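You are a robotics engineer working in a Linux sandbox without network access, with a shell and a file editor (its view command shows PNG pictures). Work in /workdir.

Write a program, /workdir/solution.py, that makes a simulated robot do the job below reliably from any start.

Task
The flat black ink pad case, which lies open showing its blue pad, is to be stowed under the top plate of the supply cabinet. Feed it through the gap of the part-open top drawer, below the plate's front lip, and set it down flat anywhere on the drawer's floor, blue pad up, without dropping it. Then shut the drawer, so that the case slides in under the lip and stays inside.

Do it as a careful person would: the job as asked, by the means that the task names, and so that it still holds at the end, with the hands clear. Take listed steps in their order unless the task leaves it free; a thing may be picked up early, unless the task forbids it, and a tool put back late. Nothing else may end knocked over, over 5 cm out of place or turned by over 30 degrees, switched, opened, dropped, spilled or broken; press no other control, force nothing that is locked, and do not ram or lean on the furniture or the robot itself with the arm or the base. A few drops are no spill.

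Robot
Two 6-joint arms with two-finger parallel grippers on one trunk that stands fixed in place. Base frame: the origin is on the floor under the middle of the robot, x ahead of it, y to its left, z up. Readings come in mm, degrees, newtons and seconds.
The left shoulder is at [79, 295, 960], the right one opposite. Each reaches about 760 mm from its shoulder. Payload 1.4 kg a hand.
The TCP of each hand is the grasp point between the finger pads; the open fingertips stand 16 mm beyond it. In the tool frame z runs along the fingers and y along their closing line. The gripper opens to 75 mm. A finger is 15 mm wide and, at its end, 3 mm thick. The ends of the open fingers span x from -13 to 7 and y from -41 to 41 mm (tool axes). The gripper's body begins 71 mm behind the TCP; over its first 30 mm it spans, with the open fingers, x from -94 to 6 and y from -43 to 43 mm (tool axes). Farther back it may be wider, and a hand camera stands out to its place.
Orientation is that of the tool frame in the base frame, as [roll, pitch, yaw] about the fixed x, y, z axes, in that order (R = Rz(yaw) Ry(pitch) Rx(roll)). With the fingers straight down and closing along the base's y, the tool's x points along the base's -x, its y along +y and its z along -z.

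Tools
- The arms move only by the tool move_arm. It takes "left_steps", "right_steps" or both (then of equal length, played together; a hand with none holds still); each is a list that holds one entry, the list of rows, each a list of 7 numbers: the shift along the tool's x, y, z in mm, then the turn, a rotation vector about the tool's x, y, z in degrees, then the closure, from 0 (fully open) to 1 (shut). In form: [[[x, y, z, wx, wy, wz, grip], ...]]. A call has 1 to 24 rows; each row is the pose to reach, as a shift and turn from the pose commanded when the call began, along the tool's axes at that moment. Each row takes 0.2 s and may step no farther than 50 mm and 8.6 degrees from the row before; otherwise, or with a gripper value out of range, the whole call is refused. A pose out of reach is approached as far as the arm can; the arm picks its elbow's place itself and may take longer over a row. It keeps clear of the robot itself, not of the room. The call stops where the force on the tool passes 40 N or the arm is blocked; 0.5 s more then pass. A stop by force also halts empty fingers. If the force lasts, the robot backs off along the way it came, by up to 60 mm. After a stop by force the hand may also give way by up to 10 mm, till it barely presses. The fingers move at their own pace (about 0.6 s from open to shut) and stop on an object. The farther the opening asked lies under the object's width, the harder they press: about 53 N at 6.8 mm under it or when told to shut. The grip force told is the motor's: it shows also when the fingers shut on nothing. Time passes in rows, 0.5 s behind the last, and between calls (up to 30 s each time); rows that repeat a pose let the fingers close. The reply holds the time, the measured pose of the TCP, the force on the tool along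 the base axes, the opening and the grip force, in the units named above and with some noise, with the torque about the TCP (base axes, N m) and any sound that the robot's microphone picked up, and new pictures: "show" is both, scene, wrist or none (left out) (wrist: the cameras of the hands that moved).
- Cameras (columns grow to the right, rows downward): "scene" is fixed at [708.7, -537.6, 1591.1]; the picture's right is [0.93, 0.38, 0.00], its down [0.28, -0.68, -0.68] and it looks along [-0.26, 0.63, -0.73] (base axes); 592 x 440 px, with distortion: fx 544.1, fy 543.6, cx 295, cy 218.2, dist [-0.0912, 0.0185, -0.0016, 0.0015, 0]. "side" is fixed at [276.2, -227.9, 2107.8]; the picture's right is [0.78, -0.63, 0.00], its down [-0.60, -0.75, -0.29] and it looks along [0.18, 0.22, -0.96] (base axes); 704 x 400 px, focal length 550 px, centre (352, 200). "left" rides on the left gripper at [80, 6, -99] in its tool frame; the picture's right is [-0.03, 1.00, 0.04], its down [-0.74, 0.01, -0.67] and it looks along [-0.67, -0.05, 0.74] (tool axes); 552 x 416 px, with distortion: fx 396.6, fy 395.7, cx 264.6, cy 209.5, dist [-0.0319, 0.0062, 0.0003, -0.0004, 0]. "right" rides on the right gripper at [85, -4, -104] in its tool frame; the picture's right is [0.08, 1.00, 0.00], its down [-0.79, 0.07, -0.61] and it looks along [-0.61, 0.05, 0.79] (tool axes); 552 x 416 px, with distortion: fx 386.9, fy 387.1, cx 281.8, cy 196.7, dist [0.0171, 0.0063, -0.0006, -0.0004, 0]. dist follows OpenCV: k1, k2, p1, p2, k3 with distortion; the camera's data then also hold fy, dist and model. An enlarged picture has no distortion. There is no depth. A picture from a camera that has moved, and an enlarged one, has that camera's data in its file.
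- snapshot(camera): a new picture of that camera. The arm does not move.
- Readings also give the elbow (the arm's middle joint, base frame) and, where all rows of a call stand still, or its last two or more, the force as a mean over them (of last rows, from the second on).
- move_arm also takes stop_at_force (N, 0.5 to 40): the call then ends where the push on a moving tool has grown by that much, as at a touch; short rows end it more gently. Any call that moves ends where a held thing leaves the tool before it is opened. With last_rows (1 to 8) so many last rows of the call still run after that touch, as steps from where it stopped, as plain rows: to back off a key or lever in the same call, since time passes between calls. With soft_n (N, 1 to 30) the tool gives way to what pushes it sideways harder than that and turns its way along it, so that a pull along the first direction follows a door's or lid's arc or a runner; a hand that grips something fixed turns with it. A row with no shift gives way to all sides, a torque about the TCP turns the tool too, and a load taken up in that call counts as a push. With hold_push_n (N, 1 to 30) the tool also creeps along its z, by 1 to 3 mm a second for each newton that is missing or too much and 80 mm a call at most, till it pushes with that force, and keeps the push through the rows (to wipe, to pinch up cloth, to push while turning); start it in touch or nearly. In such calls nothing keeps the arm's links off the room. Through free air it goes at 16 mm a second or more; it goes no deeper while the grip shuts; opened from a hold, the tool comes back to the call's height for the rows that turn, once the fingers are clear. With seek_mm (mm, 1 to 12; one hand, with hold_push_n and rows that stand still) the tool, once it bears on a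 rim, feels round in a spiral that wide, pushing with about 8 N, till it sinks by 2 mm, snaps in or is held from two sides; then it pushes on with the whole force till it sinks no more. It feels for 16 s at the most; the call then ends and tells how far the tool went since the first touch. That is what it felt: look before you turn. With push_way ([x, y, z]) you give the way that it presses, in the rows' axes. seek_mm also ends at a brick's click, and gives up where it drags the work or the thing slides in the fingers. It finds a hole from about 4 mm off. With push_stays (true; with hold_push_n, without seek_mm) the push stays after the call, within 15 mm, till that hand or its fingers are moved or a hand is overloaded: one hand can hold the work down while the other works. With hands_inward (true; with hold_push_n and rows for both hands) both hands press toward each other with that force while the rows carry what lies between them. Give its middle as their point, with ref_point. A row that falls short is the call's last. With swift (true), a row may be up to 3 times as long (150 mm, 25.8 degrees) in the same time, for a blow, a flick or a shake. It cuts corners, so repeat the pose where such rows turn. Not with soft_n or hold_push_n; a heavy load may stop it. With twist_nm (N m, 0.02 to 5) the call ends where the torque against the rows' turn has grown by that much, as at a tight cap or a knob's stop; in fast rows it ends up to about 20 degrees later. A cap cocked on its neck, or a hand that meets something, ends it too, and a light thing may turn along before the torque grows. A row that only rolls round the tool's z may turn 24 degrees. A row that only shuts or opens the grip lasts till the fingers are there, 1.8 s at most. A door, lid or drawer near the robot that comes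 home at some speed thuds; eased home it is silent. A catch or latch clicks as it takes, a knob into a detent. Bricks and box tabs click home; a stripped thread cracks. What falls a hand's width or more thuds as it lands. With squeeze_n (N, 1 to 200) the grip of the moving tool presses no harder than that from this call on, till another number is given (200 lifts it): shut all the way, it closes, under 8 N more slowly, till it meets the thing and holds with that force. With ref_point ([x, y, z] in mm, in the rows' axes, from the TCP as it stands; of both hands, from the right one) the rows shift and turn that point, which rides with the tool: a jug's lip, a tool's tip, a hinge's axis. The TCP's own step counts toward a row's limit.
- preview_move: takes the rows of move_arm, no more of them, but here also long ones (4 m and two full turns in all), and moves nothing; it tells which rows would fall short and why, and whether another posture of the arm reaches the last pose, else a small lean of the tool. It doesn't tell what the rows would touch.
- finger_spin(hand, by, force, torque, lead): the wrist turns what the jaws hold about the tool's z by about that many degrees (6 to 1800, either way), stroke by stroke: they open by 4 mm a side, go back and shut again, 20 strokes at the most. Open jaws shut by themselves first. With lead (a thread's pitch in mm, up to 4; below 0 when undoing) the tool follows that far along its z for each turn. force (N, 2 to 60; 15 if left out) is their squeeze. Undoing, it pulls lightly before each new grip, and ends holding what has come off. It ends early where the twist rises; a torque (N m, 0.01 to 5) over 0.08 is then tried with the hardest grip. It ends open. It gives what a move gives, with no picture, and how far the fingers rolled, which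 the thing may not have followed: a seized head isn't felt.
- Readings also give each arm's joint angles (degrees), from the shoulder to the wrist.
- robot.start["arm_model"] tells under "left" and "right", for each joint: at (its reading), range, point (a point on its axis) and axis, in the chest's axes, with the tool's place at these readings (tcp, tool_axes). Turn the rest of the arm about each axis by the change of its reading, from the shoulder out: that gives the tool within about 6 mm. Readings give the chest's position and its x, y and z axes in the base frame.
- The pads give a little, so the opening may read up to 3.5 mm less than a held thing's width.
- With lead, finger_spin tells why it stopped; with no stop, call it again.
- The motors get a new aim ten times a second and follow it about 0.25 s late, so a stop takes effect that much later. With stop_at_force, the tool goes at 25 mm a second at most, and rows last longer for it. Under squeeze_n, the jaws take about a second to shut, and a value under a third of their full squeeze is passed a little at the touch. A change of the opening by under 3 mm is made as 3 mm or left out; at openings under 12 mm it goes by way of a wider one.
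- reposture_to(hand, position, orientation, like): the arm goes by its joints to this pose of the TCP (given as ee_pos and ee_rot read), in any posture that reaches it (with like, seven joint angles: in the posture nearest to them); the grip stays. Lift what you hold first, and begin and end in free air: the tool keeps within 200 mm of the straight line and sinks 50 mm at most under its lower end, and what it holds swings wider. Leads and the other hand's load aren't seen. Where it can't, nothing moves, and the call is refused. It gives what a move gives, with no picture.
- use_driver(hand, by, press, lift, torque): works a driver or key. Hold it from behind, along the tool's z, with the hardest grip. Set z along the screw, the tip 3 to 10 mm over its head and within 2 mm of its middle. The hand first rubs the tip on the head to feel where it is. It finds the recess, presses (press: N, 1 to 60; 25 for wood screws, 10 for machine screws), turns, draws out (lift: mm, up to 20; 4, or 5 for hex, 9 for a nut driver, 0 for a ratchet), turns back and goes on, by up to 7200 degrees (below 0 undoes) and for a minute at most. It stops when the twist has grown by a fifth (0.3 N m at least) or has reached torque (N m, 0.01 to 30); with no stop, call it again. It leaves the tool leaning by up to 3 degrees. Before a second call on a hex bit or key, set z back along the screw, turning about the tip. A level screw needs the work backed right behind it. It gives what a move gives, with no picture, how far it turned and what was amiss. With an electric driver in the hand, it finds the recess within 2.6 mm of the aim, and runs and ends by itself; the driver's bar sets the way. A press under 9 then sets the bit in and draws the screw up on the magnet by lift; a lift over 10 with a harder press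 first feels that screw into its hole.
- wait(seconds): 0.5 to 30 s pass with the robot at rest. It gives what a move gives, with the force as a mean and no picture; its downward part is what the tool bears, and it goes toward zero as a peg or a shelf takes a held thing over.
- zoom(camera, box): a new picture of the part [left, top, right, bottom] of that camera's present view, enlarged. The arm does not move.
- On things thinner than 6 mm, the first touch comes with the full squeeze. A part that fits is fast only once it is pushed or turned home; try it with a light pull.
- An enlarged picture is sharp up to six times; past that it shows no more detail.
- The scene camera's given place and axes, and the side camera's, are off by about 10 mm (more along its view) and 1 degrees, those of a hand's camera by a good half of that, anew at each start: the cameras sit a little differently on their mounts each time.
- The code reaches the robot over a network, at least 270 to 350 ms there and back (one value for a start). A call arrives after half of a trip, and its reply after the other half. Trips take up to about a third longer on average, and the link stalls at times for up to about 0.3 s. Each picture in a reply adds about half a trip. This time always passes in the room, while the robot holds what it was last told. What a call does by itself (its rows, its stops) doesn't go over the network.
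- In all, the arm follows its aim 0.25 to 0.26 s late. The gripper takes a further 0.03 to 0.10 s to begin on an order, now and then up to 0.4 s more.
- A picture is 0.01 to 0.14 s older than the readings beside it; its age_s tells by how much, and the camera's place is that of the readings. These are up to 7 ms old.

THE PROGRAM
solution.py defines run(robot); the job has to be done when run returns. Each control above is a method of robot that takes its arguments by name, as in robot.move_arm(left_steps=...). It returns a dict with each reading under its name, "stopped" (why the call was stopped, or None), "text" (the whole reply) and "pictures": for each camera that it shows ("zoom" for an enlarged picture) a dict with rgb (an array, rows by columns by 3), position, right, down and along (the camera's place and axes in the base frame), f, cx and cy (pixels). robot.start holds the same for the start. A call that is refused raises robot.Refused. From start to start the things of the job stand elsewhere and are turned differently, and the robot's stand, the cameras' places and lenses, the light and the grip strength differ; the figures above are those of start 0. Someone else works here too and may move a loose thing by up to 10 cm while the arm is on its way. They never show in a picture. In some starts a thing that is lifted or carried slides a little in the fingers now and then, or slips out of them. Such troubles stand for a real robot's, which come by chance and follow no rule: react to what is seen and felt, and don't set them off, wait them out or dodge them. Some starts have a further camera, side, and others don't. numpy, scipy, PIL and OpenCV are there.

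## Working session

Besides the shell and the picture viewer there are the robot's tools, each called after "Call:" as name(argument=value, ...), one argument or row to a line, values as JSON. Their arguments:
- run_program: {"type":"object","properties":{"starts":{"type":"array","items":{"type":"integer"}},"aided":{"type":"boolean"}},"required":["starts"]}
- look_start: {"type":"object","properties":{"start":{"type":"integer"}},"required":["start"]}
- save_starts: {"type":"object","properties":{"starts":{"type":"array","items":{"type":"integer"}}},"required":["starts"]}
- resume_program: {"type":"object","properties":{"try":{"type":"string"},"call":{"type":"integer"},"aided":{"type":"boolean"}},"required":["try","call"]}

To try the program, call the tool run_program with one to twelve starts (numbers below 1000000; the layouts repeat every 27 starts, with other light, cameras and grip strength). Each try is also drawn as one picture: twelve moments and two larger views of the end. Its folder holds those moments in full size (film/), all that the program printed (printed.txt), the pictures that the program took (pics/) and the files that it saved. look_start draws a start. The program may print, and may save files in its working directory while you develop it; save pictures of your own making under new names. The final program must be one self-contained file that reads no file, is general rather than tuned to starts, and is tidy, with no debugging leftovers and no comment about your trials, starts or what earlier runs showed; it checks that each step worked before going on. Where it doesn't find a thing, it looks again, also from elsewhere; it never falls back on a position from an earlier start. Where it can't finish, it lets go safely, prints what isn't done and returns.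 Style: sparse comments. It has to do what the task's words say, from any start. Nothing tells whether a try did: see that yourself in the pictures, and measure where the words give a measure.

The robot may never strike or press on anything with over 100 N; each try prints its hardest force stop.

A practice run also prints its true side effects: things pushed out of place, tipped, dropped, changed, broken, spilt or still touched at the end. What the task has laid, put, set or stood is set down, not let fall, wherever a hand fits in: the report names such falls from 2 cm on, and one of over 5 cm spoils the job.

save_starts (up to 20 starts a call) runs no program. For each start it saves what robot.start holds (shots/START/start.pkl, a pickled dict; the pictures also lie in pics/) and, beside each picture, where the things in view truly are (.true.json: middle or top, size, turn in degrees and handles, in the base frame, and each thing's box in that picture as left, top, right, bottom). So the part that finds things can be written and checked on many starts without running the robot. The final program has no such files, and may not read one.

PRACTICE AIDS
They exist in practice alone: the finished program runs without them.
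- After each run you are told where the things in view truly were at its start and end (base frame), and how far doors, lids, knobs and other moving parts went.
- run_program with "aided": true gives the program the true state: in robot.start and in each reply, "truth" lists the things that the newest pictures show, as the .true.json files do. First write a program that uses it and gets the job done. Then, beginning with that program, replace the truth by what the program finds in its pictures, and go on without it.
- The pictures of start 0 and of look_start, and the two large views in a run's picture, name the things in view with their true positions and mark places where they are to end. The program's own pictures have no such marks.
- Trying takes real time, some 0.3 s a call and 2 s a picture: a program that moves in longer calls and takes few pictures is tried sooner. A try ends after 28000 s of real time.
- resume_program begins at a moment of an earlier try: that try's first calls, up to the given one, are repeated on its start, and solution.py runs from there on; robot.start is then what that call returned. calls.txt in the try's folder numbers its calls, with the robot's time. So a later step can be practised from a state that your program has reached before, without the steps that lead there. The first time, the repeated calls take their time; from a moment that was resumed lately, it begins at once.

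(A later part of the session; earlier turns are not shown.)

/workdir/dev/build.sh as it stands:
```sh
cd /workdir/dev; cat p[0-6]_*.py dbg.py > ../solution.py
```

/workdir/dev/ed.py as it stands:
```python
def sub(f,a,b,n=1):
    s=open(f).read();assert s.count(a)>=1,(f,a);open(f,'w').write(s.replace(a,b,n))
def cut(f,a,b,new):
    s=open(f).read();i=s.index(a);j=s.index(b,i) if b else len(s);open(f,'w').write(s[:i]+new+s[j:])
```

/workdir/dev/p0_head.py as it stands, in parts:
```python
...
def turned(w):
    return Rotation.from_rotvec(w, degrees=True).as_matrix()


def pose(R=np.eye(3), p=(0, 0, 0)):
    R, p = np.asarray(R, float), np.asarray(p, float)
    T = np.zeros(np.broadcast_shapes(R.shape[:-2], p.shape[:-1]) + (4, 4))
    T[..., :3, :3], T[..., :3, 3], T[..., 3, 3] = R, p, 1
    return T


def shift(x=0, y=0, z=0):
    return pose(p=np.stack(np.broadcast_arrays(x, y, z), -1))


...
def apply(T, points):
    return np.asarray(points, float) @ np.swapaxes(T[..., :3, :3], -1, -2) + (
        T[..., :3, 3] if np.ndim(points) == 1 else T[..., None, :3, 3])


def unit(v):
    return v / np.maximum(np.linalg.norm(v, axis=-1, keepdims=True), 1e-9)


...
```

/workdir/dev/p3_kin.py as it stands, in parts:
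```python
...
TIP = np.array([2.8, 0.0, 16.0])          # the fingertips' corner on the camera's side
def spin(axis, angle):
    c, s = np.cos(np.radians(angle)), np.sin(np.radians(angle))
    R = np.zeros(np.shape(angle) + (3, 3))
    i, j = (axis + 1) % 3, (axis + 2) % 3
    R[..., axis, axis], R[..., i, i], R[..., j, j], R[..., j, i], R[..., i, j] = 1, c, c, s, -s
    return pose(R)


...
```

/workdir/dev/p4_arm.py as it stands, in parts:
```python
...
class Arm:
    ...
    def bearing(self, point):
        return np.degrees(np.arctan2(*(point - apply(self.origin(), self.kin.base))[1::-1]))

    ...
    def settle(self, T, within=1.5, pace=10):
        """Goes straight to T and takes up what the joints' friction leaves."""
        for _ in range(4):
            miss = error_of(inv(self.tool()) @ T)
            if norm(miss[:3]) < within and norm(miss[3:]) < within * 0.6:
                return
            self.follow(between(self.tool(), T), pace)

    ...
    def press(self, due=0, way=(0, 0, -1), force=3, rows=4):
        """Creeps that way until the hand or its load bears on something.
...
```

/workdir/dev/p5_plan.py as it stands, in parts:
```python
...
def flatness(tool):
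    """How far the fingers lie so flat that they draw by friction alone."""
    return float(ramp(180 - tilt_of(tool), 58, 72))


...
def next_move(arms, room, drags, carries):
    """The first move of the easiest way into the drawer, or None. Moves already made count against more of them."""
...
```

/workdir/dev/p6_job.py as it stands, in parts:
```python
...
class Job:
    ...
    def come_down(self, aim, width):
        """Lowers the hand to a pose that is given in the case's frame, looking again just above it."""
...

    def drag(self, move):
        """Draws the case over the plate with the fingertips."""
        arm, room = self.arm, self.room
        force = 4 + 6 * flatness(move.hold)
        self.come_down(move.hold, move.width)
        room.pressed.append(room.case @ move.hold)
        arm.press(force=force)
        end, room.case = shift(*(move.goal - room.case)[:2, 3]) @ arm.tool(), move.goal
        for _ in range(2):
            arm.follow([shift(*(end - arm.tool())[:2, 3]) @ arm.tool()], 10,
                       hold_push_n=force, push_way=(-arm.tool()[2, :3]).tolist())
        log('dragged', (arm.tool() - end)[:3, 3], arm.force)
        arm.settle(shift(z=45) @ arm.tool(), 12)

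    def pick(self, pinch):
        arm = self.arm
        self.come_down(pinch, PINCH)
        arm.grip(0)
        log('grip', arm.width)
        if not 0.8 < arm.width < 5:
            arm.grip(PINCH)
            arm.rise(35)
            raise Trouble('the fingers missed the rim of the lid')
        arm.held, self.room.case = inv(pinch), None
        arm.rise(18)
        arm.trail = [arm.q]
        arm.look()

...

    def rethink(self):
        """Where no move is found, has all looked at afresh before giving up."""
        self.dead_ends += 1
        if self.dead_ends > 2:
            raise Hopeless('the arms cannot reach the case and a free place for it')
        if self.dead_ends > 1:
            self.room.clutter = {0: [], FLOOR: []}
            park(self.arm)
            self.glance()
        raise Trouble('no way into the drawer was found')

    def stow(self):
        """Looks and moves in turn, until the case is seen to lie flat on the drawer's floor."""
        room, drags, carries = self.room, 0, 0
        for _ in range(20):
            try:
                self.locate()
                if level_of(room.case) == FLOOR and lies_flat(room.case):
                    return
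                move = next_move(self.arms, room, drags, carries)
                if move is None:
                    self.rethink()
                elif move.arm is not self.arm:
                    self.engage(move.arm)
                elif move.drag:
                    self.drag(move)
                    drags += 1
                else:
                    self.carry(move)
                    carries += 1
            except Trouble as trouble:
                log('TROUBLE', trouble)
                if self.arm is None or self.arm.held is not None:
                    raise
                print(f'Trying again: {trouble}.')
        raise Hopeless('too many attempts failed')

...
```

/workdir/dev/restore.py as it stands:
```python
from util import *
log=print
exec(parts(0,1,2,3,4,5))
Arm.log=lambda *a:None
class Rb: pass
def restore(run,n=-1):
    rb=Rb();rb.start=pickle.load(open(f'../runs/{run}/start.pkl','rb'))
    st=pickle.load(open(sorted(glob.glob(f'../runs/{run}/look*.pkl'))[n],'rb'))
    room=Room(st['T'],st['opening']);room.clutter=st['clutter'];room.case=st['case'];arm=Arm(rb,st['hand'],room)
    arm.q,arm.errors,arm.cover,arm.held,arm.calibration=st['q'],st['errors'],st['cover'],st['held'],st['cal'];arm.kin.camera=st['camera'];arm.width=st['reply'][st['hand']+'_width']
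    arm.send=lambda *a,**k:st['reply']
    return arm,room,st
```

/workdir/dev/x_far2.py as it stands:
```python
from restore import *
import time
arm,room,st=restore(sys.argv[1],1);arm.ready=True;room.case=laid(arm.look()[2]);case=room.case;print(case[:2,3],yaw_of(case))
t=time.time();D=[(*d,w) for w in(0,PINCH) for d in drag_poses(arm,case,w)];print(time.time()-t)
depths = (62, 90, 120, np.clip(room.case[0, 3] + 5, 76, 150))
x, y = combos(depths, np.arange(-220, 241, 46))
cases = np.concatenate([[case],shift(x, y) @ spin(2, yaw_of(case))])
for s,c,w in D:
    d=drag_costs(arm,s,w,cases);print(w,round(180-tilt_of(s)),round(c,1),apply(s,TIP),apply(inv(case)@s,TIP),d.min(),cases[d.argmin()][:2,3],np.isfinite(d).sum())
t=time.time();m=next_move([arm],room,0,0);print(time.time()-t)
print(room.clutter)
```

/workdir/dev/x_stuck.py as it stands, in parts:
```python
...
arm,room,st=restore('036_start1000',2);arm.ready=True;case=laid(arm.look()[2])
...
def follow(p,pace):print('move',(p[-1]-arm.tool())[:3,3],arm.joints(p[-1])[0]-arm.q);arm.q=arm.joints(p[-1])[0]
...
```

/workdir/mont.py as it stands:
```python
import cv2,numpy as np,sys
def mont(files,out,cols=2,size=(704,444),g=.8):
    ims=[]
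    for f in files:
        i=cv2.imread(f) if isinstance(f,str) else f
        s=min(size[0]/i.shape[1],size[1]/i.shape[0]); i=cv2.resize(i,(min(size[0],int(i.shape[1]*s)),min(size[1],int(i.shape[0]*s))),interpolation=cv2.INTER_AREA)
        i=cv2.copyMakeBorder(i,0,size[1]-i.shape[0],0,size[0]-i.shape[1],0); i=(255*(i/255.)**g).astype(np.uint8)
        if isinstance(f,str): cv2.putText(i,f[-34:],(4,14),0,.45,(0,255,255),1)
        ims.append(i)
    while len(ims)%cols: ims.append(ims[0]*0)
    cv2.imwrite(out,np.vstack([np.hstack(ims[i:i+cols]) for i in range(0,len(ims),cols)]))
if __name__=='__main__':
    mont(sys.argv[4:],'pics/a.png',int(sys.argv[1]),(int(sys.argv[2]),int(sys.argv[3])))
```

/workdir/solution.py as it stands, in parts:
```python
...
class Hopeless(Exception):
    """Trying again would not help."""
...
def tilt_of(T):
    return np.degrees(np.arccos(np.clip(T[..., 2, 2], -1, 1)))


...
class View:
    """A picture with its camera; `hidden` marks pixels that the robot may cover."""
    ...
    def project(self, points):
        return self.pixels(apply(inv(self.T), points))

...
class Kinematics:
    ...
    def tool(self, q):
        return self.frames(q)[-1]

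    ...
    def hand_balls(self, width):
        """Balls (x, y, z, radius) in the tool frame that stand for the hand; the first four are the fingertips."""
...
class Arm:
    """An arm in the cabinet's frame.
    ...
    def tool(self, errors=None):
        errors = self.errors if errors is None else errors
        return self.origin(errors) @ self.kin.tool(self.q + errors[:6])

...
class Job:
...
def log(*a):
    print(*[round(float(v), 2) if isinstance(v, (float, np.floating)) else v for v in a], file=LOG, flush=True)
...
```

```bash
cd /workdir/dev && python3 x_far.py 039_start3002; grep -E "^seen" ../runs/039_start3002/log.txt; python3 x_far2.py 039_start3002 | grep -v '^{'
```

```text
   case 1.3 1.0 [144, 170]
[ 93.7 245.9] -133.65028691330843
width 0
best room 8.48155836096206
width 26
best room 7.386956813818278
width 40
best room 6.906594308942908
[50. 67.  8.] [107.6 163.4   8. ] -14 76 90 17.4 1.2 2.3 13 2.4
[50. 63.  8.] [104.7 166.2   8. ] -14 76 90 18.6 1.2 1.8 13 2.4
[-283.4 -507.5   66.6] 776.5730262580689 [-148.  -88.    2.  -88.  -88. -118.] [173. 118. 175.  88.  88. 118.] [-0.5 -0.1 -1.4 -1.6 -0.3  4.1  2.3  7.4  4.6  0.1  0.5 -0.4]
seen [ 93.7 245.9   0.8] -133.65 tilt 0.21
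seen [ 94. 246.   1.] -133.65 tilt 0.18
seen [ 93.6 245.1   1.1] -133.96 tilt 0.08
   case 1.3 1.0 [144, 170]
[ 93.7 245.9] -133.65028691330843
0.08369660377502441
plan 80
0.3021972179412842
```

```bash
cd /workdir/dev && cat > /tmp/e.py <<'E'
from ed import *
sub('p6_job.py','''    def rethink(self):''','''    def plan(self, drags, carries):
        """The next move. The case's distance is well known only from close by, so it is tried a little nearer too."""
        room, seen = self.room, self.room.case
        for nearer in (0, 8, 16):
            room.case = shift(*apply(spin(2, self.arm.bearing(seen[:3, 3])), (-nearer, 0, 0))) @ seen
            move = next_move(self.arms, room, drags, carries)
            if move is not None:
                return move
        room.case = seen
        return None

    def rethink(self):''')
sub('p6_job.py','                move = next_move(self.arms, room, drags, carries)\n','                move = self.plan(drags, carries)\n')
E
PYTHONPATH=. python3 /tmp/e.py; sh build.sh; sed -n '/    def plan/,/the drawer$/p' p6_job.py
```

```text
    def plan(self, drags, carries):
        """The next move. The case's distance is well known only from close by, so it is tried a little nearer too."""
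        room, seen = self.room, self.room.case
        for nearer in (0, 8, 16):
            room.case = shift(*apply(spin(2, self.arm.bearing(seen[:3, 3])), (-nearer, 0, 0))) @ seen
            move = next_move(self.arms, room, drags, carries)
            if move is not None:
                return move
        room.case = seen
        return None

    def rethink(self):
        """Where no move is found, has all looked at afresh before giving up."""
        self.dead_ends += 1
        if self.dead_ends > 2:
            raise Hopeless('the arms cannot reach the case and a free place for it')
        if self.dead_ends > 1:
            self.room.clutter = {0: [], FLOOR: []}
            park(self.arm)
            self.glance()
        raise Trouble('no way into the drawer was found')

    def stow(self):
        """Looks and moves in turn, until the case is seen to lie flat on the drawer's floor."""
        room, drags, carries = self.room, 0, 0
        for _ in range(20):
            try:
                self.locate()
                if level_of(room.case) == FLOOR and lies_flat(room.case):
                    return
                move = self.plan(drags, carries)
                if move is None:
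                    self.rethink()
                elif move.arm is not self.arm:
                    self.engage(move.arm)
                elif move.drag:
                    self.drag(move)
                    drags += 1
                else:
                    self.carry(move)
                    carries += 1
            except Trouble as trouble:
                log('TROUBLE', trouble)
                if self.arm is None or self.arm.held is not None:
                    raise
                print(f'Trying again: {trouble}.')
        raise Hopeless('too many attempts failed')

    # ------------------------------------------------------------ the drawer
```

Call:
run_program(
  starts=[3002,39],
)

```text
start 3002: the program ran to its end; ended at 432 s after 207 calls; force stops 0; side effects: none; picture: runs/040_start3002/film.png
truly, at the start (base frame, mm): ink pad middle [764.0, -730.0, 897.0], turned 132.0 degrees; top supply cabinet drawer inside top [520.0, -718.0, 751.0], turned 176.0 degrees; top supply cabinet drawer middle [525.0, -652.0, 770.0], slid to 185.0 (shut 0.0, open 475.0); pen middle [488.0, -754.0, 756.0], turned 36.0 degrees
truly, at the end (base frame, mm): ink pad middle [769.0, -734.0, 897.0], turned 134.0 degrees; top supply cabinet drawer inside top [520.0, -718.0, 751.0], turned 176.0 degrees; top supply cabinet drawer middle [525.0, -652.0, 770.0], slid to 185.0 (shut 0.0, open 475.0)
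truly, parts that move: top supply cabinet drawer slides from 0 (shut) to 475 (open) mm: 185 at the start, 185 to 185 on the way, 185 at the end; second supply cabinet drawer slides from 0 (shut) to 475 (open) mm: 0 at the start, 0 to 0 on the way, 0 at the end; third supply cabinet drawer slides from 0 (shut) to 475 (open) mm: 0 at the start, 0 to 0 on the way, 0 at the end
Trying again: the case is not seen where it was.
Trying again: no way into the drawer was found.
Trying again: no way into the drawer was found.
The case is not stowed and the drawer is not shut: the arms cannot reach the case and a free place for it.

start 39: the program ran to its end; ended at 42 s after 17 calls; force stops 0; side effects: none; picture: runs/040_start39/film.png
truly, at the start (base frame, mm): ink pad middle [921.0, -5.0, 910.0], turned 160.0 degrees; top supply cabinet drawer inside top [819.0, -120.0, 764.0], turned -137.0 degrees; top supply cabinet drawer middle [774.0, -72.0, 783.0], slid to 164.2 (shut 0.0, open 475.0)
truly, at the end (base frame, mm): ink pad middle [921.0, -5.0, 910.0], turned 160.0 degrees; top supply cabinet drawer inside top [819.0, -120.0, 764.0], turned -137.0 degrees; top supply cabinet drawer middle [774.0, -72.0, 783.0], slid to 164.2 (shut 0.0, open 475.0); wrapped notebook pack middle [448.0, -747.0, 1075.0], turned -135.0 degrees
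truly, parts that move: top supply cabinet drawer slides from 0 (shut) to 475 (open) mm: 164.2 at the start, 164.2 to 164.2 on the way, 164.2 at the end
Trying again: no way into the drawer was found.
Trying again: no way into the drawer was found.
The case is not stowed and the drawer is not shut: the arms cannot reach the case and a free place for it.
```

```bash
cd /workdir && for s in 3002 39; do echo == $s; grep -E "^(plan|seen|touch|dragged|TROUBLE|!!|no view)" runs/040_start$s/log.txt | tr -s ' ' | cut -c1-160; done
```

```text
== 3002
seen [ 93.5 245.7 1. ] -133.65 tilt 0.18
plan 80
plan 80 right drag 26.0 [43.5 57. 21.8] 73 (array([ 90., 102.]), -134)
TROUBLE the case is not seen where it was
seen [ 93.6 245.4 1.2] -134.02 tilt 0.08
plan 80
plan 80 right drag 26.0 [43.5 57. 21.8] 73 (array([ 90., 102.]), -134)
touch [-1.5 0.4 2.9] [-5. -7.6 4.1]
dragged [ 1.2 -0.7 6.6] [1.6 7.3 5.7]
seen [103.9 269.9 -6.2] -134.21 tilt 1.18
seen [ 94.9 248.5 0.5] -132.58 tilt 0.15
plan 80
plan 80 right drag 26.0 [43.4 57.1 21.8] 73 (array([ 90., 102.]), -133)
touch [ 0.1 -2.6 4.4] [0.2 2.2 3.1]
dragged [ 2.6 -1.3 4.4] [2.7 6.7 5.4]
seen [106.4 271.7 -7.7] -134.62 tilt 1.49
seen [ 94.8 244.2 0.7] -132.37 tilt 0.14
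plan 80
plan 80 right drag 26.0 [41.3 66.9 21.8] 73 (array([ 90., 102.]), -132)
touch [-2.7 0.1 4.6] [ 5.3 9.2 -1.7]
dragged [ 3.8 -2. 6.8] [2.7 8.3 6.4]
seen [ 95.1 246. 0.4] -132.13 tilt 0.1
seen [ 95. 244.7 0.9] -131.45 tilt 0.12
plan 80
plan 80 right drag 26.0 [41.3 67. 21.8] 73 (array([ 90., 102.]), -131)
touch [-2. 0.3 4.7] [0.1 1. 1.3]
dragged [ 1.4 -0.1 5.2] [1.5 8.4 7.2]
seen [ 96.4 248.1 -0.3] -135.07 tilt 0.75
seen [ 98.7 251.7 -1.1] -130.8 tilt 0.4
plan 80
plan 80
plan 80 right drag 26.0 [41.4 67.1 21.8] 73 (array([ 90., 102.]), -131)
touch [-2.4 1.7 -1.7] [-1.3 -3. 2.5]
dragged [ 3.7 -2.5 13.9] [2.3 7.8 6.5]
seen [ 96.6 249.6 -0.1] -131.07 tilt 0.3
seen [ 96.6 247.3 0.4] -130.51 tilt 0.12
plan 80
plan 80
plan 80 right drag 26.0 [41.4 49.1 21.8] 73 (array([ 90., 102.]), -131)
!! 145 None right hand out of reach, approached as far as the arm can: row 1 (row 1: the arm is stretched; short by 8.0 mm and 1.0 degrees) | right joints allow
touch [-1. 0.8 4.1] [ 1.5 2.4 -0.2]
dragged [-5.2 3.9 5.3] [-1.6 9.3 7.3]
seen [111.4 277.9 -8.9] -129.2 tilt 1.46
seen [102.6 258. -2. ] -129.73 tilt 0.31
plan 80
plan 80
plan 80
TROUBLE no way into the drawer was found
seen [101.8 254.1 -1. ] -130.08 tilt 0.14
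plan 80
plan 80
plan 80
TROUBLE no way into the drawer was found
seen [ 97.1 247.3 1.3] -130.49 tilt 0.27
plan 80
plan 80
plan 80 right drag 26.0 [41. 48.4 21.8] 73 (array([ 90., 102.]), -130)
!! 183 None right hand out of reach, approached as far as the arm can: row 1 (row 1: the arm is stretched; short by 10.0 mm and 1.0 degrees) | right joints allo
!! 192 None right hand out of reach, approached as far as the arm can: row 1 (row 1: the arm is stretched; short by 6.0 mm and 1.0 degrees) | right joints allow
touch [-2.4 5.1 2.8] [-4. -6.5 1.7]
dragged [-5.4 4.3 6.3] [-1.5 7.7 8.7]
seen [ 97.7 267.4 -3.8] -144.11 tilt 3.53
seen [102.1 260.7 -2.4] -130.63 tilt 0.35
plan 80
plan 80
plan 80
== 39
seen [107. 155.8 0.4] -152.77 tilt 0.18
plan 80
plan 80
plan 80
TROUBLE no way into the drawer was found
seen [107.9 157.4 0.1] -152.58 tilt 0.12
plan 80
plan 80
plan 80
TROUBLE no way into the drawer was found
seen [106.7 155.4 0.6] -152.96 tilt 0.14
plan 80
plan 80
plan 80
```

```bash
cd /workdir/dev && sh build.sh && cat >> ../solution.py <<'E'
_press = Arm.press; _k=[0]
def _shot(self, tag):
    T=self.tool(); B=apply(T,self.kin.hand_balls(self.width)[:,:3])
    log(tag,'lean',180-tilt_of(T),'low',B[:4,2].min(),B[4:8,2].min(),B[8:20,2].min(),B[20:38,2].min(),self.force, self.q)
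    v=View(self.robot.start['pictures']['scene']);u=v.project(apply(self.kin.tool(self.q),(0,0,-30)))
    z=self.robot.zoom(camera='scene',box=[int(u[0]-70),int(u[1]-52),int(u[0]+70),int(u[1]+52)])['pictures']['zoom']['rgb']
    w=self.robot.snapshot(camera=self.hand)['pictures'][self.hand]['rgb']
    cv2.imwrite(f'z{_k[0]:02d}a.jpg',z[...,::-1]);cv2.imwrite(f'z{_k[0]:02d}b.jpg',w[...,::-1]);_k[0]+=1
def _p(self,*a,**k):
    if a:_shot(self,'before')
    _press(self,*a,**k);_shot(self,'pressed')
Arm.press=_p
_drag=Job.drag
def _d(self,m):
    _drag(self,m);raise Hopeless('test')
Job.drag=_d
E
```

```text
(no output)
```

Call:
run_program(
  starts=[3002],
  aided=true,
)

```text
start 3002: the program ran to its end; ended at 79 s after 35 calls; force stops 0; side effects: none; picture: runs/041_start3002/film.png
truly, at the start (base frame, mm): ink pad middle [764.0, -730.0, 897.0], turned 132.0 degrees; top supply cabinet drawer inside top [520.0, -718.0, 751.0], turned 176.0 degrees; top supply cabinet drawer middle [525.0, -652.0, 770.0], slid to 185.0 (shut 0.0, open 475.0); pen middle [488.0, -754.0, 756.0], turned 36.0 degrees
truly, at the end (base frame, mm): ink pad middle [714.0, -798.0, 897.0], turned 132.0 degrees; top supply cabinet drawer inside top [520.0, -718.0, 751.0], turned 176.0 degrees; top supply cabinet drawer middle [525.0, -652.0, 770.0], slid to 185.0 (shut 0.0, open 475.0)
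truly, parts that move: top supply cabinet drawer slides from 0 (shut) to 475 (open) mm: 185 at the start, 185 to 185 on the way, 185 at the end; second supply cabinet drawer slides from 0 (shut) to 475 (open) mm: 0 at the start, 0 to 0 on the way, 0 at the end
Trying again: the case is not seen where it was.
The case is not stowed and the drawer is not shut: test.
```

```bash
cd /workdir && grep -E "^(plan|seen|touch|dragged|before|pressed|TROUBLE|!!|no view)" runs/041_start3002/log.txt | tr -s ' ' | cut -c1-160; python3 mont.py 3 520 390 runs/041_start3002/z0?a.jpg runs/041_start3002/z0?b.jpg
```

```text
seen [ 93.6 245.5 1. ] -133.66 tilt 0.21
plan 80
plan 80 right drag 26.0 [43.5 57. 21.8] 73 (array([ 90., 102.]), -134)
TROUBLE the case is not seen where it was
seen [162.6 195.7 0.8] -133.24 tilt 0.15
plan 80 right drag 26.0 [41.6 67.4 21.8] 73 (array([ 90., 148.]), -133)
before lean 72.8 low 18.17 20.88 16.77 14.95 [-4.9 -8.8 0.9] [-40.1 81.7 21.8 6.9 -10. -97.8]
pressed lean 75.11 low 11.73 13.06 6.63 4.11 [-3. -2.8 2.6] [-40.2 81.7 25.6 0.7 -10.2 -98.1]
touch [-2.9 -0.4 4.5] [-3. -2.8 2.6]
pressed lean 79.39 low 11.72 11.0 1.56 -2.17 [-3.4 -3.4 6. ] [-40.2 81.6 30. -7.9 -11.3 -97.5]
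dragged [ 16.9 -15.3 5.6] [8.3 2.3 6.9]
```

View /workdir/pics/a.png

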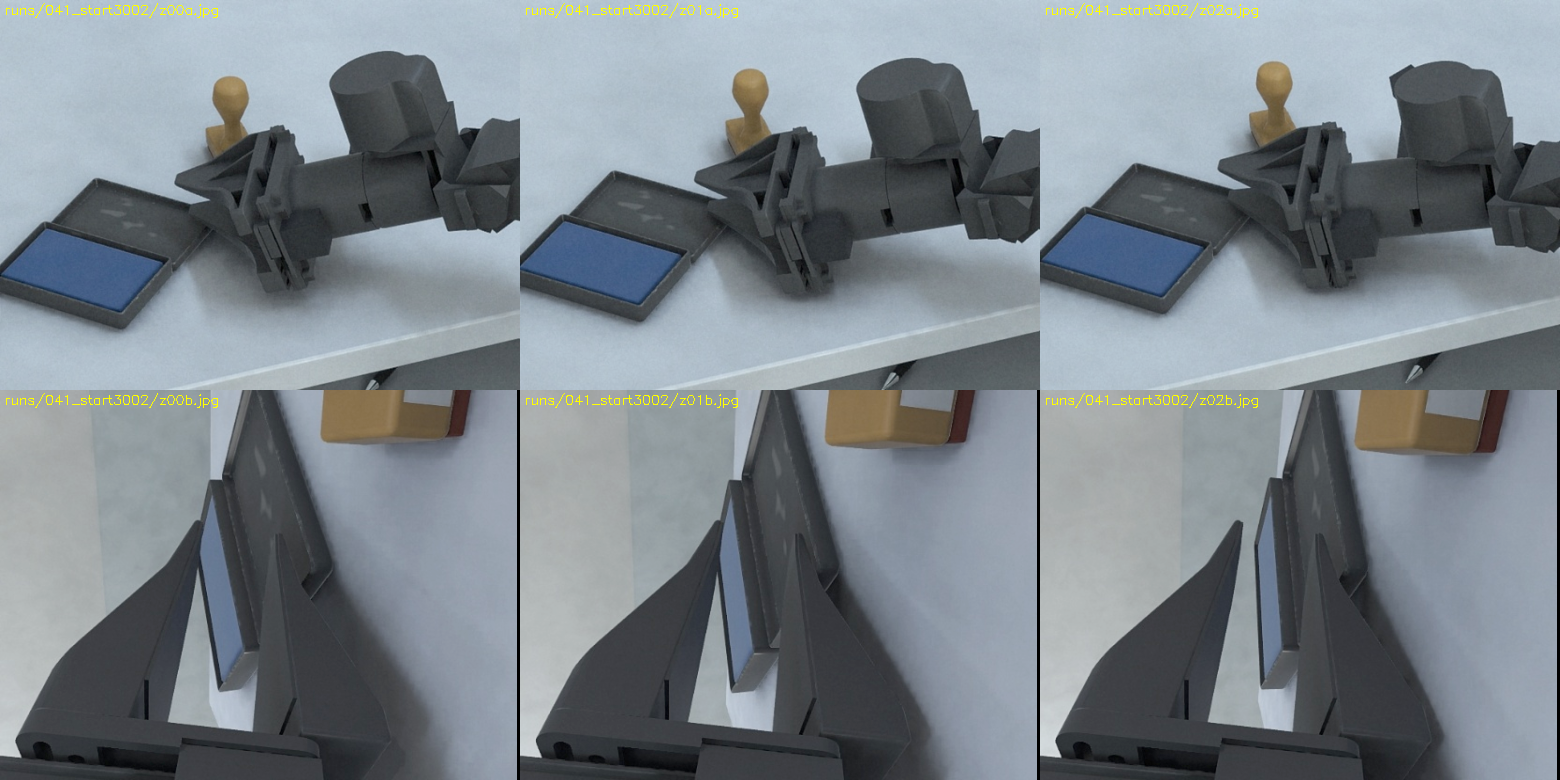

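```bash
cd /workdir/dev && cat > /tmp/e.py <<'E'
from ed import *
cut('p6_job.py','    def drag(self','    def pick(','''    def drag(self, move):
        """Draws the case over the plate with the fingertips, setting them steeper as soon as the reach allows."""
        arm, room = self.arm, self.room
        self.come_down(move.hold, move.width)
        start, way = room.case @ move.hold, (move.goal - room.case)[:3, 3]
        room.pressed.append(start)
        room.case = move.goal
        arm.press(force=4)
        tip, planned = apply(arm.tool(), TIP), start[:3, :3]
        steeper = turned(unit(np.cross(start[:3, 2], (0, 0, -1))) * (3 + 8 * flatness(start))) @ planned
        for R, step in ((planned, 0), (steeper, 25 * unit(way)), (steeper, way), (steeper, way)):
            aim = pose(R, (*(tip + step)[:2], apply(arm.tool(), TIP)[2])) @ shift(*-TIP)
            arm.follow([aim], 10, hold_push_n=4, push_way=(-arm.tool()[2, :3]).tolist())
            log('dragged', apply(arm.tool(), TIP) - tip - step, 180 - tilt_of(arm.tool()), arm.force)
        arm.settle(shift(z=45) @ arm.tool(), 12)

''')
E
PYTHONPATH=. python3 /tmp/e.py; sh build.sh
```

```text
(no output)
```

Call:
run_program(
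  starts=[3002,86,63,1000,38,600013],
)

```text
start 3002: the program ran to its end; ended at 257 s after 119 calls; force stops 0; side effects: none; picture: runs/042_start3002/film.png
truly, at the start (base frame, mm): ink pad middle [764.0, -730.0, 897.0], turned 132.0 degrees; top supply cabinet drawer inside top [520.0, -718.0, 751.0], turned 176.0 degrees; top supply cabinet drawer middle [525.0, -652.0, 770.0], slid to 185.0 (shut 0.0, open 475.0); pen middle [488.0, -754.0, 756.0], turned 36.0 degrees
truly, at the end (base frame, mm): ink pad middle [489.0, -779.0, 759.0], turned 87.0 degrees; top supply cabinet drawer middle [511.0, -836.0, 770.0], slid to -0.0 (shut 0.0, open 475.0)
truly, parts that move: top supply cabinet drawer slides from 0 (shut) to 475 (open) mm: 185 at the start, 0 to 185 on the way, -0 at the end; second supply cabinet drawer slides from 0 (shut) to 475 (open) mm: 0 at the start, 0 to 0 on the way, 0 at the end; third supply cabinet drawer slides from 0 (shut) to 475 (open) mm: 0 at the start, 0 to 0 on the way, 0 at the end
Trying again: the case is not seen where it was.
Trying again: the case is not seen where it was.

start 86: the program ran to its end; ended at 230 s after 113 calls; force stops 0; side effects: none; picture: runs/042_start86/film.png
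truly, at the start (base frame, mm): ink pad middle [711.0, -776.0, 913.0], turned 132.0 degrees; top supply cabinet drawer inside top [469.0, -729.0, 768.0], turned 176.0 degrees; top supply cabinet drawer middle [474.0, -663.0, 786.0], slid to 220.2 (shut 0.0, open 475.0)
truly, at the end (base frame, mm): ink pad middle [405.0, -844.0, 776.0], turned 85.0 degrees; top supply cabinet drawer middle [458.0, -882.0, 786.0], slid to -0.0 (shut 0.0, open 475.0); wrapped notebook pack middle [297.0, 632.0, 948.0], turned -1.0 degrees; wall-side short flap middle [589.0, 355.0, 1251.0], turned to 100.0 degrees (shut 0.0, open 100.0); packing carton middle [605.0, 568.0, 1044.0], turned -94.0 degrees
truly, parts that move: top supply cabinet drawer slides from 0 (shut) to 475 (open) mm: 220.2 at the start, 0 to 220.2 on the way, -0 at the end; wall-side short flap turns from 0 (shut) to 100 (open) degrees: 100 at the start, 100 to 100 on the way, 100 at the end; second supply cabinet drawer slides from 0 (shut) to 475 (open) mm: 0 at the start, 0 to 0 on the way, 0 at the end; third supply cabinet drawer slides from 0 (shut) to 475 (open) mm: 0 at the start, 0 to 0 on the way, 0 at the end
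Trying again: the case is not seen where it was.

start 63: the program ran to its end; ended at 180 s after 84 calls; force stops 0; side effects: none; picture: runs/042_start63/film.png
truly, at the start (base frame, mm): ink pad middle [856.0, -133.0, 902.0], turned -1.0 degrees; top supply cabinet drawer middle [697.0, -259.0, 775.0], slid to 155.9 (shut 0.0, open 475.0)
truly, at the end (base frame, mm): ink pad middle [763.0, -346.0, 764.0], turned 51.0 degrees; top supply cabinet drawer middle [805.0, -372.0, 775.0], slid to -0.0 (shut 0.0, open 475.0); wall-side short flap middle [-28.0, 552.0, 1240.0], turned to 100.0 degrees (shut 0.0, open 100.0)
truly, parts that move: top supply cabinet drawer slides from 0 (shut) to 475 (open) mm: 155.9 at the start, 0 to 155.9 on the way, -0 at the end; wall-side short flap turns from 0 (shut) to 100 (open) degrees: 100 at the start, 100 to 100 on the way, 100 at the end; second supply cabinet drawer slides from 0 (shut) to 475 (open) mm: 0 at the start, 0 to 0 on the way, 0 at the end; third supply cabinet drawer slides from 0 (shut) to 475 (open) mm: 0 at the start, 0 to 0 on the way, 0 at the end

start 1000: the program ran to its end; ended at 187 s after 86 calls; force stops 0; side effects: none; picture: runs/042_start1000/film.png
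truly, at the start (base frame, mm): ink pad middle [900.0, 362.0, 915.0], turned -139.0 degrees; top supply cabinet drawer inside top [703.0, 188.0, 769.0], turned -132.0 degrees; top supply cabinet drawer middle [654.0, 233.0, 788.0], slid to 213.6 (shut 0.0, open 475.0)
truly, at the end (base frame, mm): ink pad middle [693.0, 3.0, 777.0], turned 160.0 degrees; top supply cabinet drawer middle [813.0, 90.0, 788.0], slid to -0.0 (shut 0.0, open 475.0); wrapped notebook pack middle [422.0, -500.0, 1080.0], turned -130.0 degrees; wrapped notebook pack middle [354.0, -573.0, 1080.0], turned -135.0 degrees
truly, parts that move: top supply cabinet drawer slides from 0 (shut) to 475 (open) mm: 213.6 at the start, 0 to 213.6 on the way, -0 at the end; second supply cabinet drawer slides from 0 (shut) to 475 (open) mm: 0 at the start, 0 to 0 on the way, 0 at the end; third supply cabinet drawer slides from 0 (shut) to 475 (open) mm: 0 at the start, 0 to 0 on the way, 0 at the end
Trying again: the case is not seen where it was.

start 38: the program ran to its end; ended at 172 s after 78 calls; force stops 0; side effects: none; picture: runs/042_start38/film.png
truly, at the start (base frame, mm): ink pad middle [821.0, -455.0, 903.0], turned 11.0 degrees; top supply cabinet drawer inside top [648.0, -463.0, 757.0], turned -177.0 degrees; top supply cabinet drawer middle [644.0, -397.0, 776.0], slid to 206.2 (shut 0.0, open 475.0); rubber stamp middle [661.0, -630.0, 934.0], turned -87.0 degrees
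truly, at the end (base frame, mm): ink pad middle [602.0, -563.0, 765.0], turned 92.0 degrees; top supply cabinet drawer middle [656.0, -603.0, 776.0], slid to -0.0 (shut 0.0, open 475.0); rubber stamp middle [661.0, -630.0, 934.0], turned -87.0 degrees
truly, parts that move: top supply cabinet drawer slides from 0 (shut) to 475 (open) mm: 206.2 at the start, 0 to 206.2 on the way, -0 at the end; second supply cabinet drawer slides from 0 (shut) to 475 (open) mm: 0 at the start, 0 to 0 on the way, 0 at the end; third supply cabinet drawer slides from 0 (shut) to 475 (open) mm: 0 at the start, 0 to 0 on the way, 0 at the end

start 600013: the program ran to its end; ended at 221 s after 112 calls; force stops 0; side effects: none; picture: runs/042_start600013/film.png
truly, at the start (base frame, mm): ink pad middle [836.0, -100.0, 913.0], turned 30.0 degrees; top supply cabinet drawer inside top [758.0, -278.0, 767.0], turned -132.0 degrees; top supply cabinet drawer middle [709.0, -233.0, 785.0], slid to 154.9 (shut 0.0, open 475.0)
truly, at the end (base frame, mm): ink pad middle [745.0, -337.0, 775.0], turned 137.0 degrees; top supply cabinet drawer middle [824.0, -337.0, 785.0], slid to -0.0 (shut 0.0, open 475.0)
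truly, parts that move: top supply cabinet drawer slides from 0 (shut) to 475 (open) mm: 154.9 at the start, 0 to 154.9 on the way, -0 at the end; second supply cabinet drawer slides from 0 (shut) to 475 (open) mm: 0 at the start, 0 to 0 on the way, 0 at the end; third supply cabinet drawer slides from 0 (shut) to 475 (open) mm: 0 at the start, 0 to 0 on the way, 0 at the end
```

```bash
cd /workdir && for s in 3002 86 63 1000 38 600013; do echo == $s; grep -E "^(plan|seen|dragged|TROUBLE|!!|no view)" runs/042_start$s/log.txt | tr -s ' ' | cut -c1-130 | head -24; done
```

```text
== 3002
seen [ 93.6 245.7 0.9] -133.7 tilt 0.21
plan 80
plan 80 right drag 26.0 [43.5 57. 21.8] 73 (array([ 90., 102.]), -134)
TROUBLE the case is not seen where it was
seen [ 93.5 245.1 1.3] -134.06 tilt 0.08
plan 80
plan 80 right drag 26.0 [43.6 57. 21.8] 73 (array([ 90., 102.]), -134)
dragged [ 1.1 -1. 0.1] 73.44 [ -8.5 -13.9 2.6]
dragged [ 3.2 5.9 -0.8] 65.16 [-0.1 0.8 0.9]
dragged [ 5.2 3.9 -4.5] 65.18 [2.2 6.4 3.8]
dragged [ 2.7 -1.4 -5.3] 62.6 [1. 1.8 2.8]
seen [ 94. 100.9 0.8] -134.49 tilt 0.22
plan 8.1 right drag 0 [32.9 39.4 5.5] 48 (array([ 90., -220.]), -134)
TROUBLE the case is not seen where it was
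seen [ 95. 102. 0.4] -134.4 tilt 0.21
plan 8.1 right drag 0 [32.9 39.4 5.5] 48 (array([ 90., -220.]), -134)
dragged [ 1.3 0.9 -0.7] 49.07 [-7.4 -9. 2.6]
dragged [ 2.3 12.9 -0.8] 47.89 [-0.7 1.2 4.7]
dragged [15.7 -8.2 -2.3] 47.1 [3. 3.8 5.4]
dragged [ 8.4 -7.4 -2.5] 45.69 [ 0.7 -0.5 5.8]
seen [ 81.5 -234.1 0. ] -153.68 tilt 0.19
plan 0.4 right 26.0 [54. 24. 2.] 21 None
seen [ -31. -30.6 -137.3] -178.16 tilt 2.03
== 86
seen [ 94.2 248. -0.5] -133.52 tilt 0.14
plan 41.9 right drag 26.0 [42.4 39.3 21.6] 70 (array([90., 56.]), -134)
TROUBLE the case is not seen where it was
seen [ 94.5 247.8 -0.2] -133.8 tilt 0.08
plan 43.0 right drag 26.0 [42.4 39.3 21.6] 70 (array([90., 56.]), -134)
dragged [ 0.4 0.6 -0.5] 70.93 [-5.1 -6.4 3. ]
dragged [ 1.9 7.4 -1.3] 63.16 [-0.2 1. 2.6]
dragged [ 9.2 2.8 -6.4] 65.51 [2. 4.6 6.3]
dragged [ 6.3 -1.8 -7.2] 60.92 [1.4 2.5 4.3]
seen [91.5 42.1 -0.1] -135.59 tilt 0.16
plan 5.8 right 26.0 [28. 70.5 2. ] 41 (array([ 90., -128.]), -176)
seen [ 88.8 -124.2 0.7] -174.96 tilt 0.27
plan 0.6 right 26.0 [54. 24. 2.] 21 None
seen [ -44.7 -57.4 -140.5] 179.54 tilt 2.47
== 63
seen [ 81.4 203.3 0.9] 46.13 tilt 0.44
plan 28.4 right drag 0 [-45.1 -68.5 16.8] 67 (array([ 62., -36.]), 46)
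dragged [ 0.9 1.4 -0.4] 68.2 [-6. -7.7 3.1]
dragged [ 0.6 11.1 0.1] 61.69 [ 7.3 13.1 1.8]
dragged [10. 10.4 -3.2] 64.84 [3. 3.3 3.9]
dragged [ 6.2 2.3 -3.8] 59.62 [2.2 4.4 5.5]
seen [ 71.9 -35.8 0.7] 39.24 tilt 0.08
plan 4.7 right 26.0 [-28. 70.5 2. ] 41 None
seen [ 7.6 -9.3 -140.1] 96.33 tilt 0.7
== 1000
seen [101.8 262.5 0.7] -97.88 tilt 0.22
plan 80 left drag 0 [ 43. -66.9 16.9] 76 (array([106.8, 194. ]), -98)
TROUBLE the case is not seen where it was
seen [ 79.8 170.9 2.9] -95.63 tilt 0.16
plan 15.8 left drag 0 [42.2 8.7 5.7] 58 (array([ 84.8, -128. ]), -96)
dragged [1.2 0.3 2.4] 59.07 [-6.8 -5.5 2.2]
dragged [-0.1 13.6 0.5] 57.09 [9.6 8.7 2.3]
dragged [10.6 -1.7 -5.5] 58.87 [-0.9 2. 6.6]
dragged [ 5.6 -5. -6.3] 55.62 [1.1 1.6 4.8]
seen [ 90.2 -126.2 0.2] -99.96 tilt 0.9
plan 4.3 left 26.0 [54. 24. 2.] 41 None
seen [ -31.9 -144.3 -137.8] -158.13 tilt 1.15
== 38
seen [ 79.3 175.6 -0.5] 96.94 tilt 0.43
plan 6.9 right drag 0 [-28.7 49.6 5.7] 61 (array([ 120., -220.]), 97)
dragged [0.6 3.2 0.5] 62.58 [ -0.6 -10.8 1.9]
dragged [-1.6 11.2 0.7] 58.52 [ 2.3 13.3 3. ]
dragged [24.5 14. -4.8] 64.07 [0.4 4.4 7.1]
dragged [11.1 -0.5 -5.4] 56.75 [3.1 2.8 5. ]
seen [ 82.9 -192. -0.4] 144.17 tilt 0.84
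plan 0.4 right 26.0 [54. 24. 2.] 21 None
seen [ -38.4 -54.7 -138.7] 179.31 tilt 0.79
== 600013
seen [ 68.4 188.3 -0.3] 72.05 tilt 0.41
plan 31.4 right drag 0 [-44.7 17.1 5.9] 70 (array([ 76., 102.]), 72)
dragged [ 0. 0.7 -0.1] 71.2 [-4.8 -7.5 2.5]
dragged [-1.6 10.9 -1. ] 63.17 [-2.9 -1.3 1.8]
dragged [ 2.6 5.7 -2. ] 62.24 [5.6 8.3 2.7]
dragged [ 2.2 0.4 -2.7] 60.7 [-0.2 0.9 2.6]
seen [ 60.3 116.7 -1.5] 92.86 tilt 0.87
plan 12.7 right drag 0 [-28. 49.1 5.6] 55 (array([ 120., -220.]), 93)
dragged [-0.4 1.4 -0.6] 55.94 [-5.1 -8. 1.7]
dragged [ 2.3 11.9 -0.5] 54.64 [3.8 6.5 2.9]
dragged [16.8 1.3 -1.6] 57.45 [2.6 4.3 5. ]
dragged [ 7.7 -4.5 -2.3] 52.78 [0.5 1. 4.4]
seen [ 86.5 -189.5 0.2] 144.3 tilt 0.79
plan 2.7 right 26.0 [54. 24. 2.] 21 None
seen [ 4.9 -50.9 -139.5] 179.52 tilt 0.56
```

```bash
cd /workdir && python3 dev/final.py && cp solution.py dev/old/final_v2.py && mkdir -p dev/old/v2 && cp dev/p[0-6]_*.py dev/old/v2/
```

```text
unused top set()
unread attrs set()
1601
```

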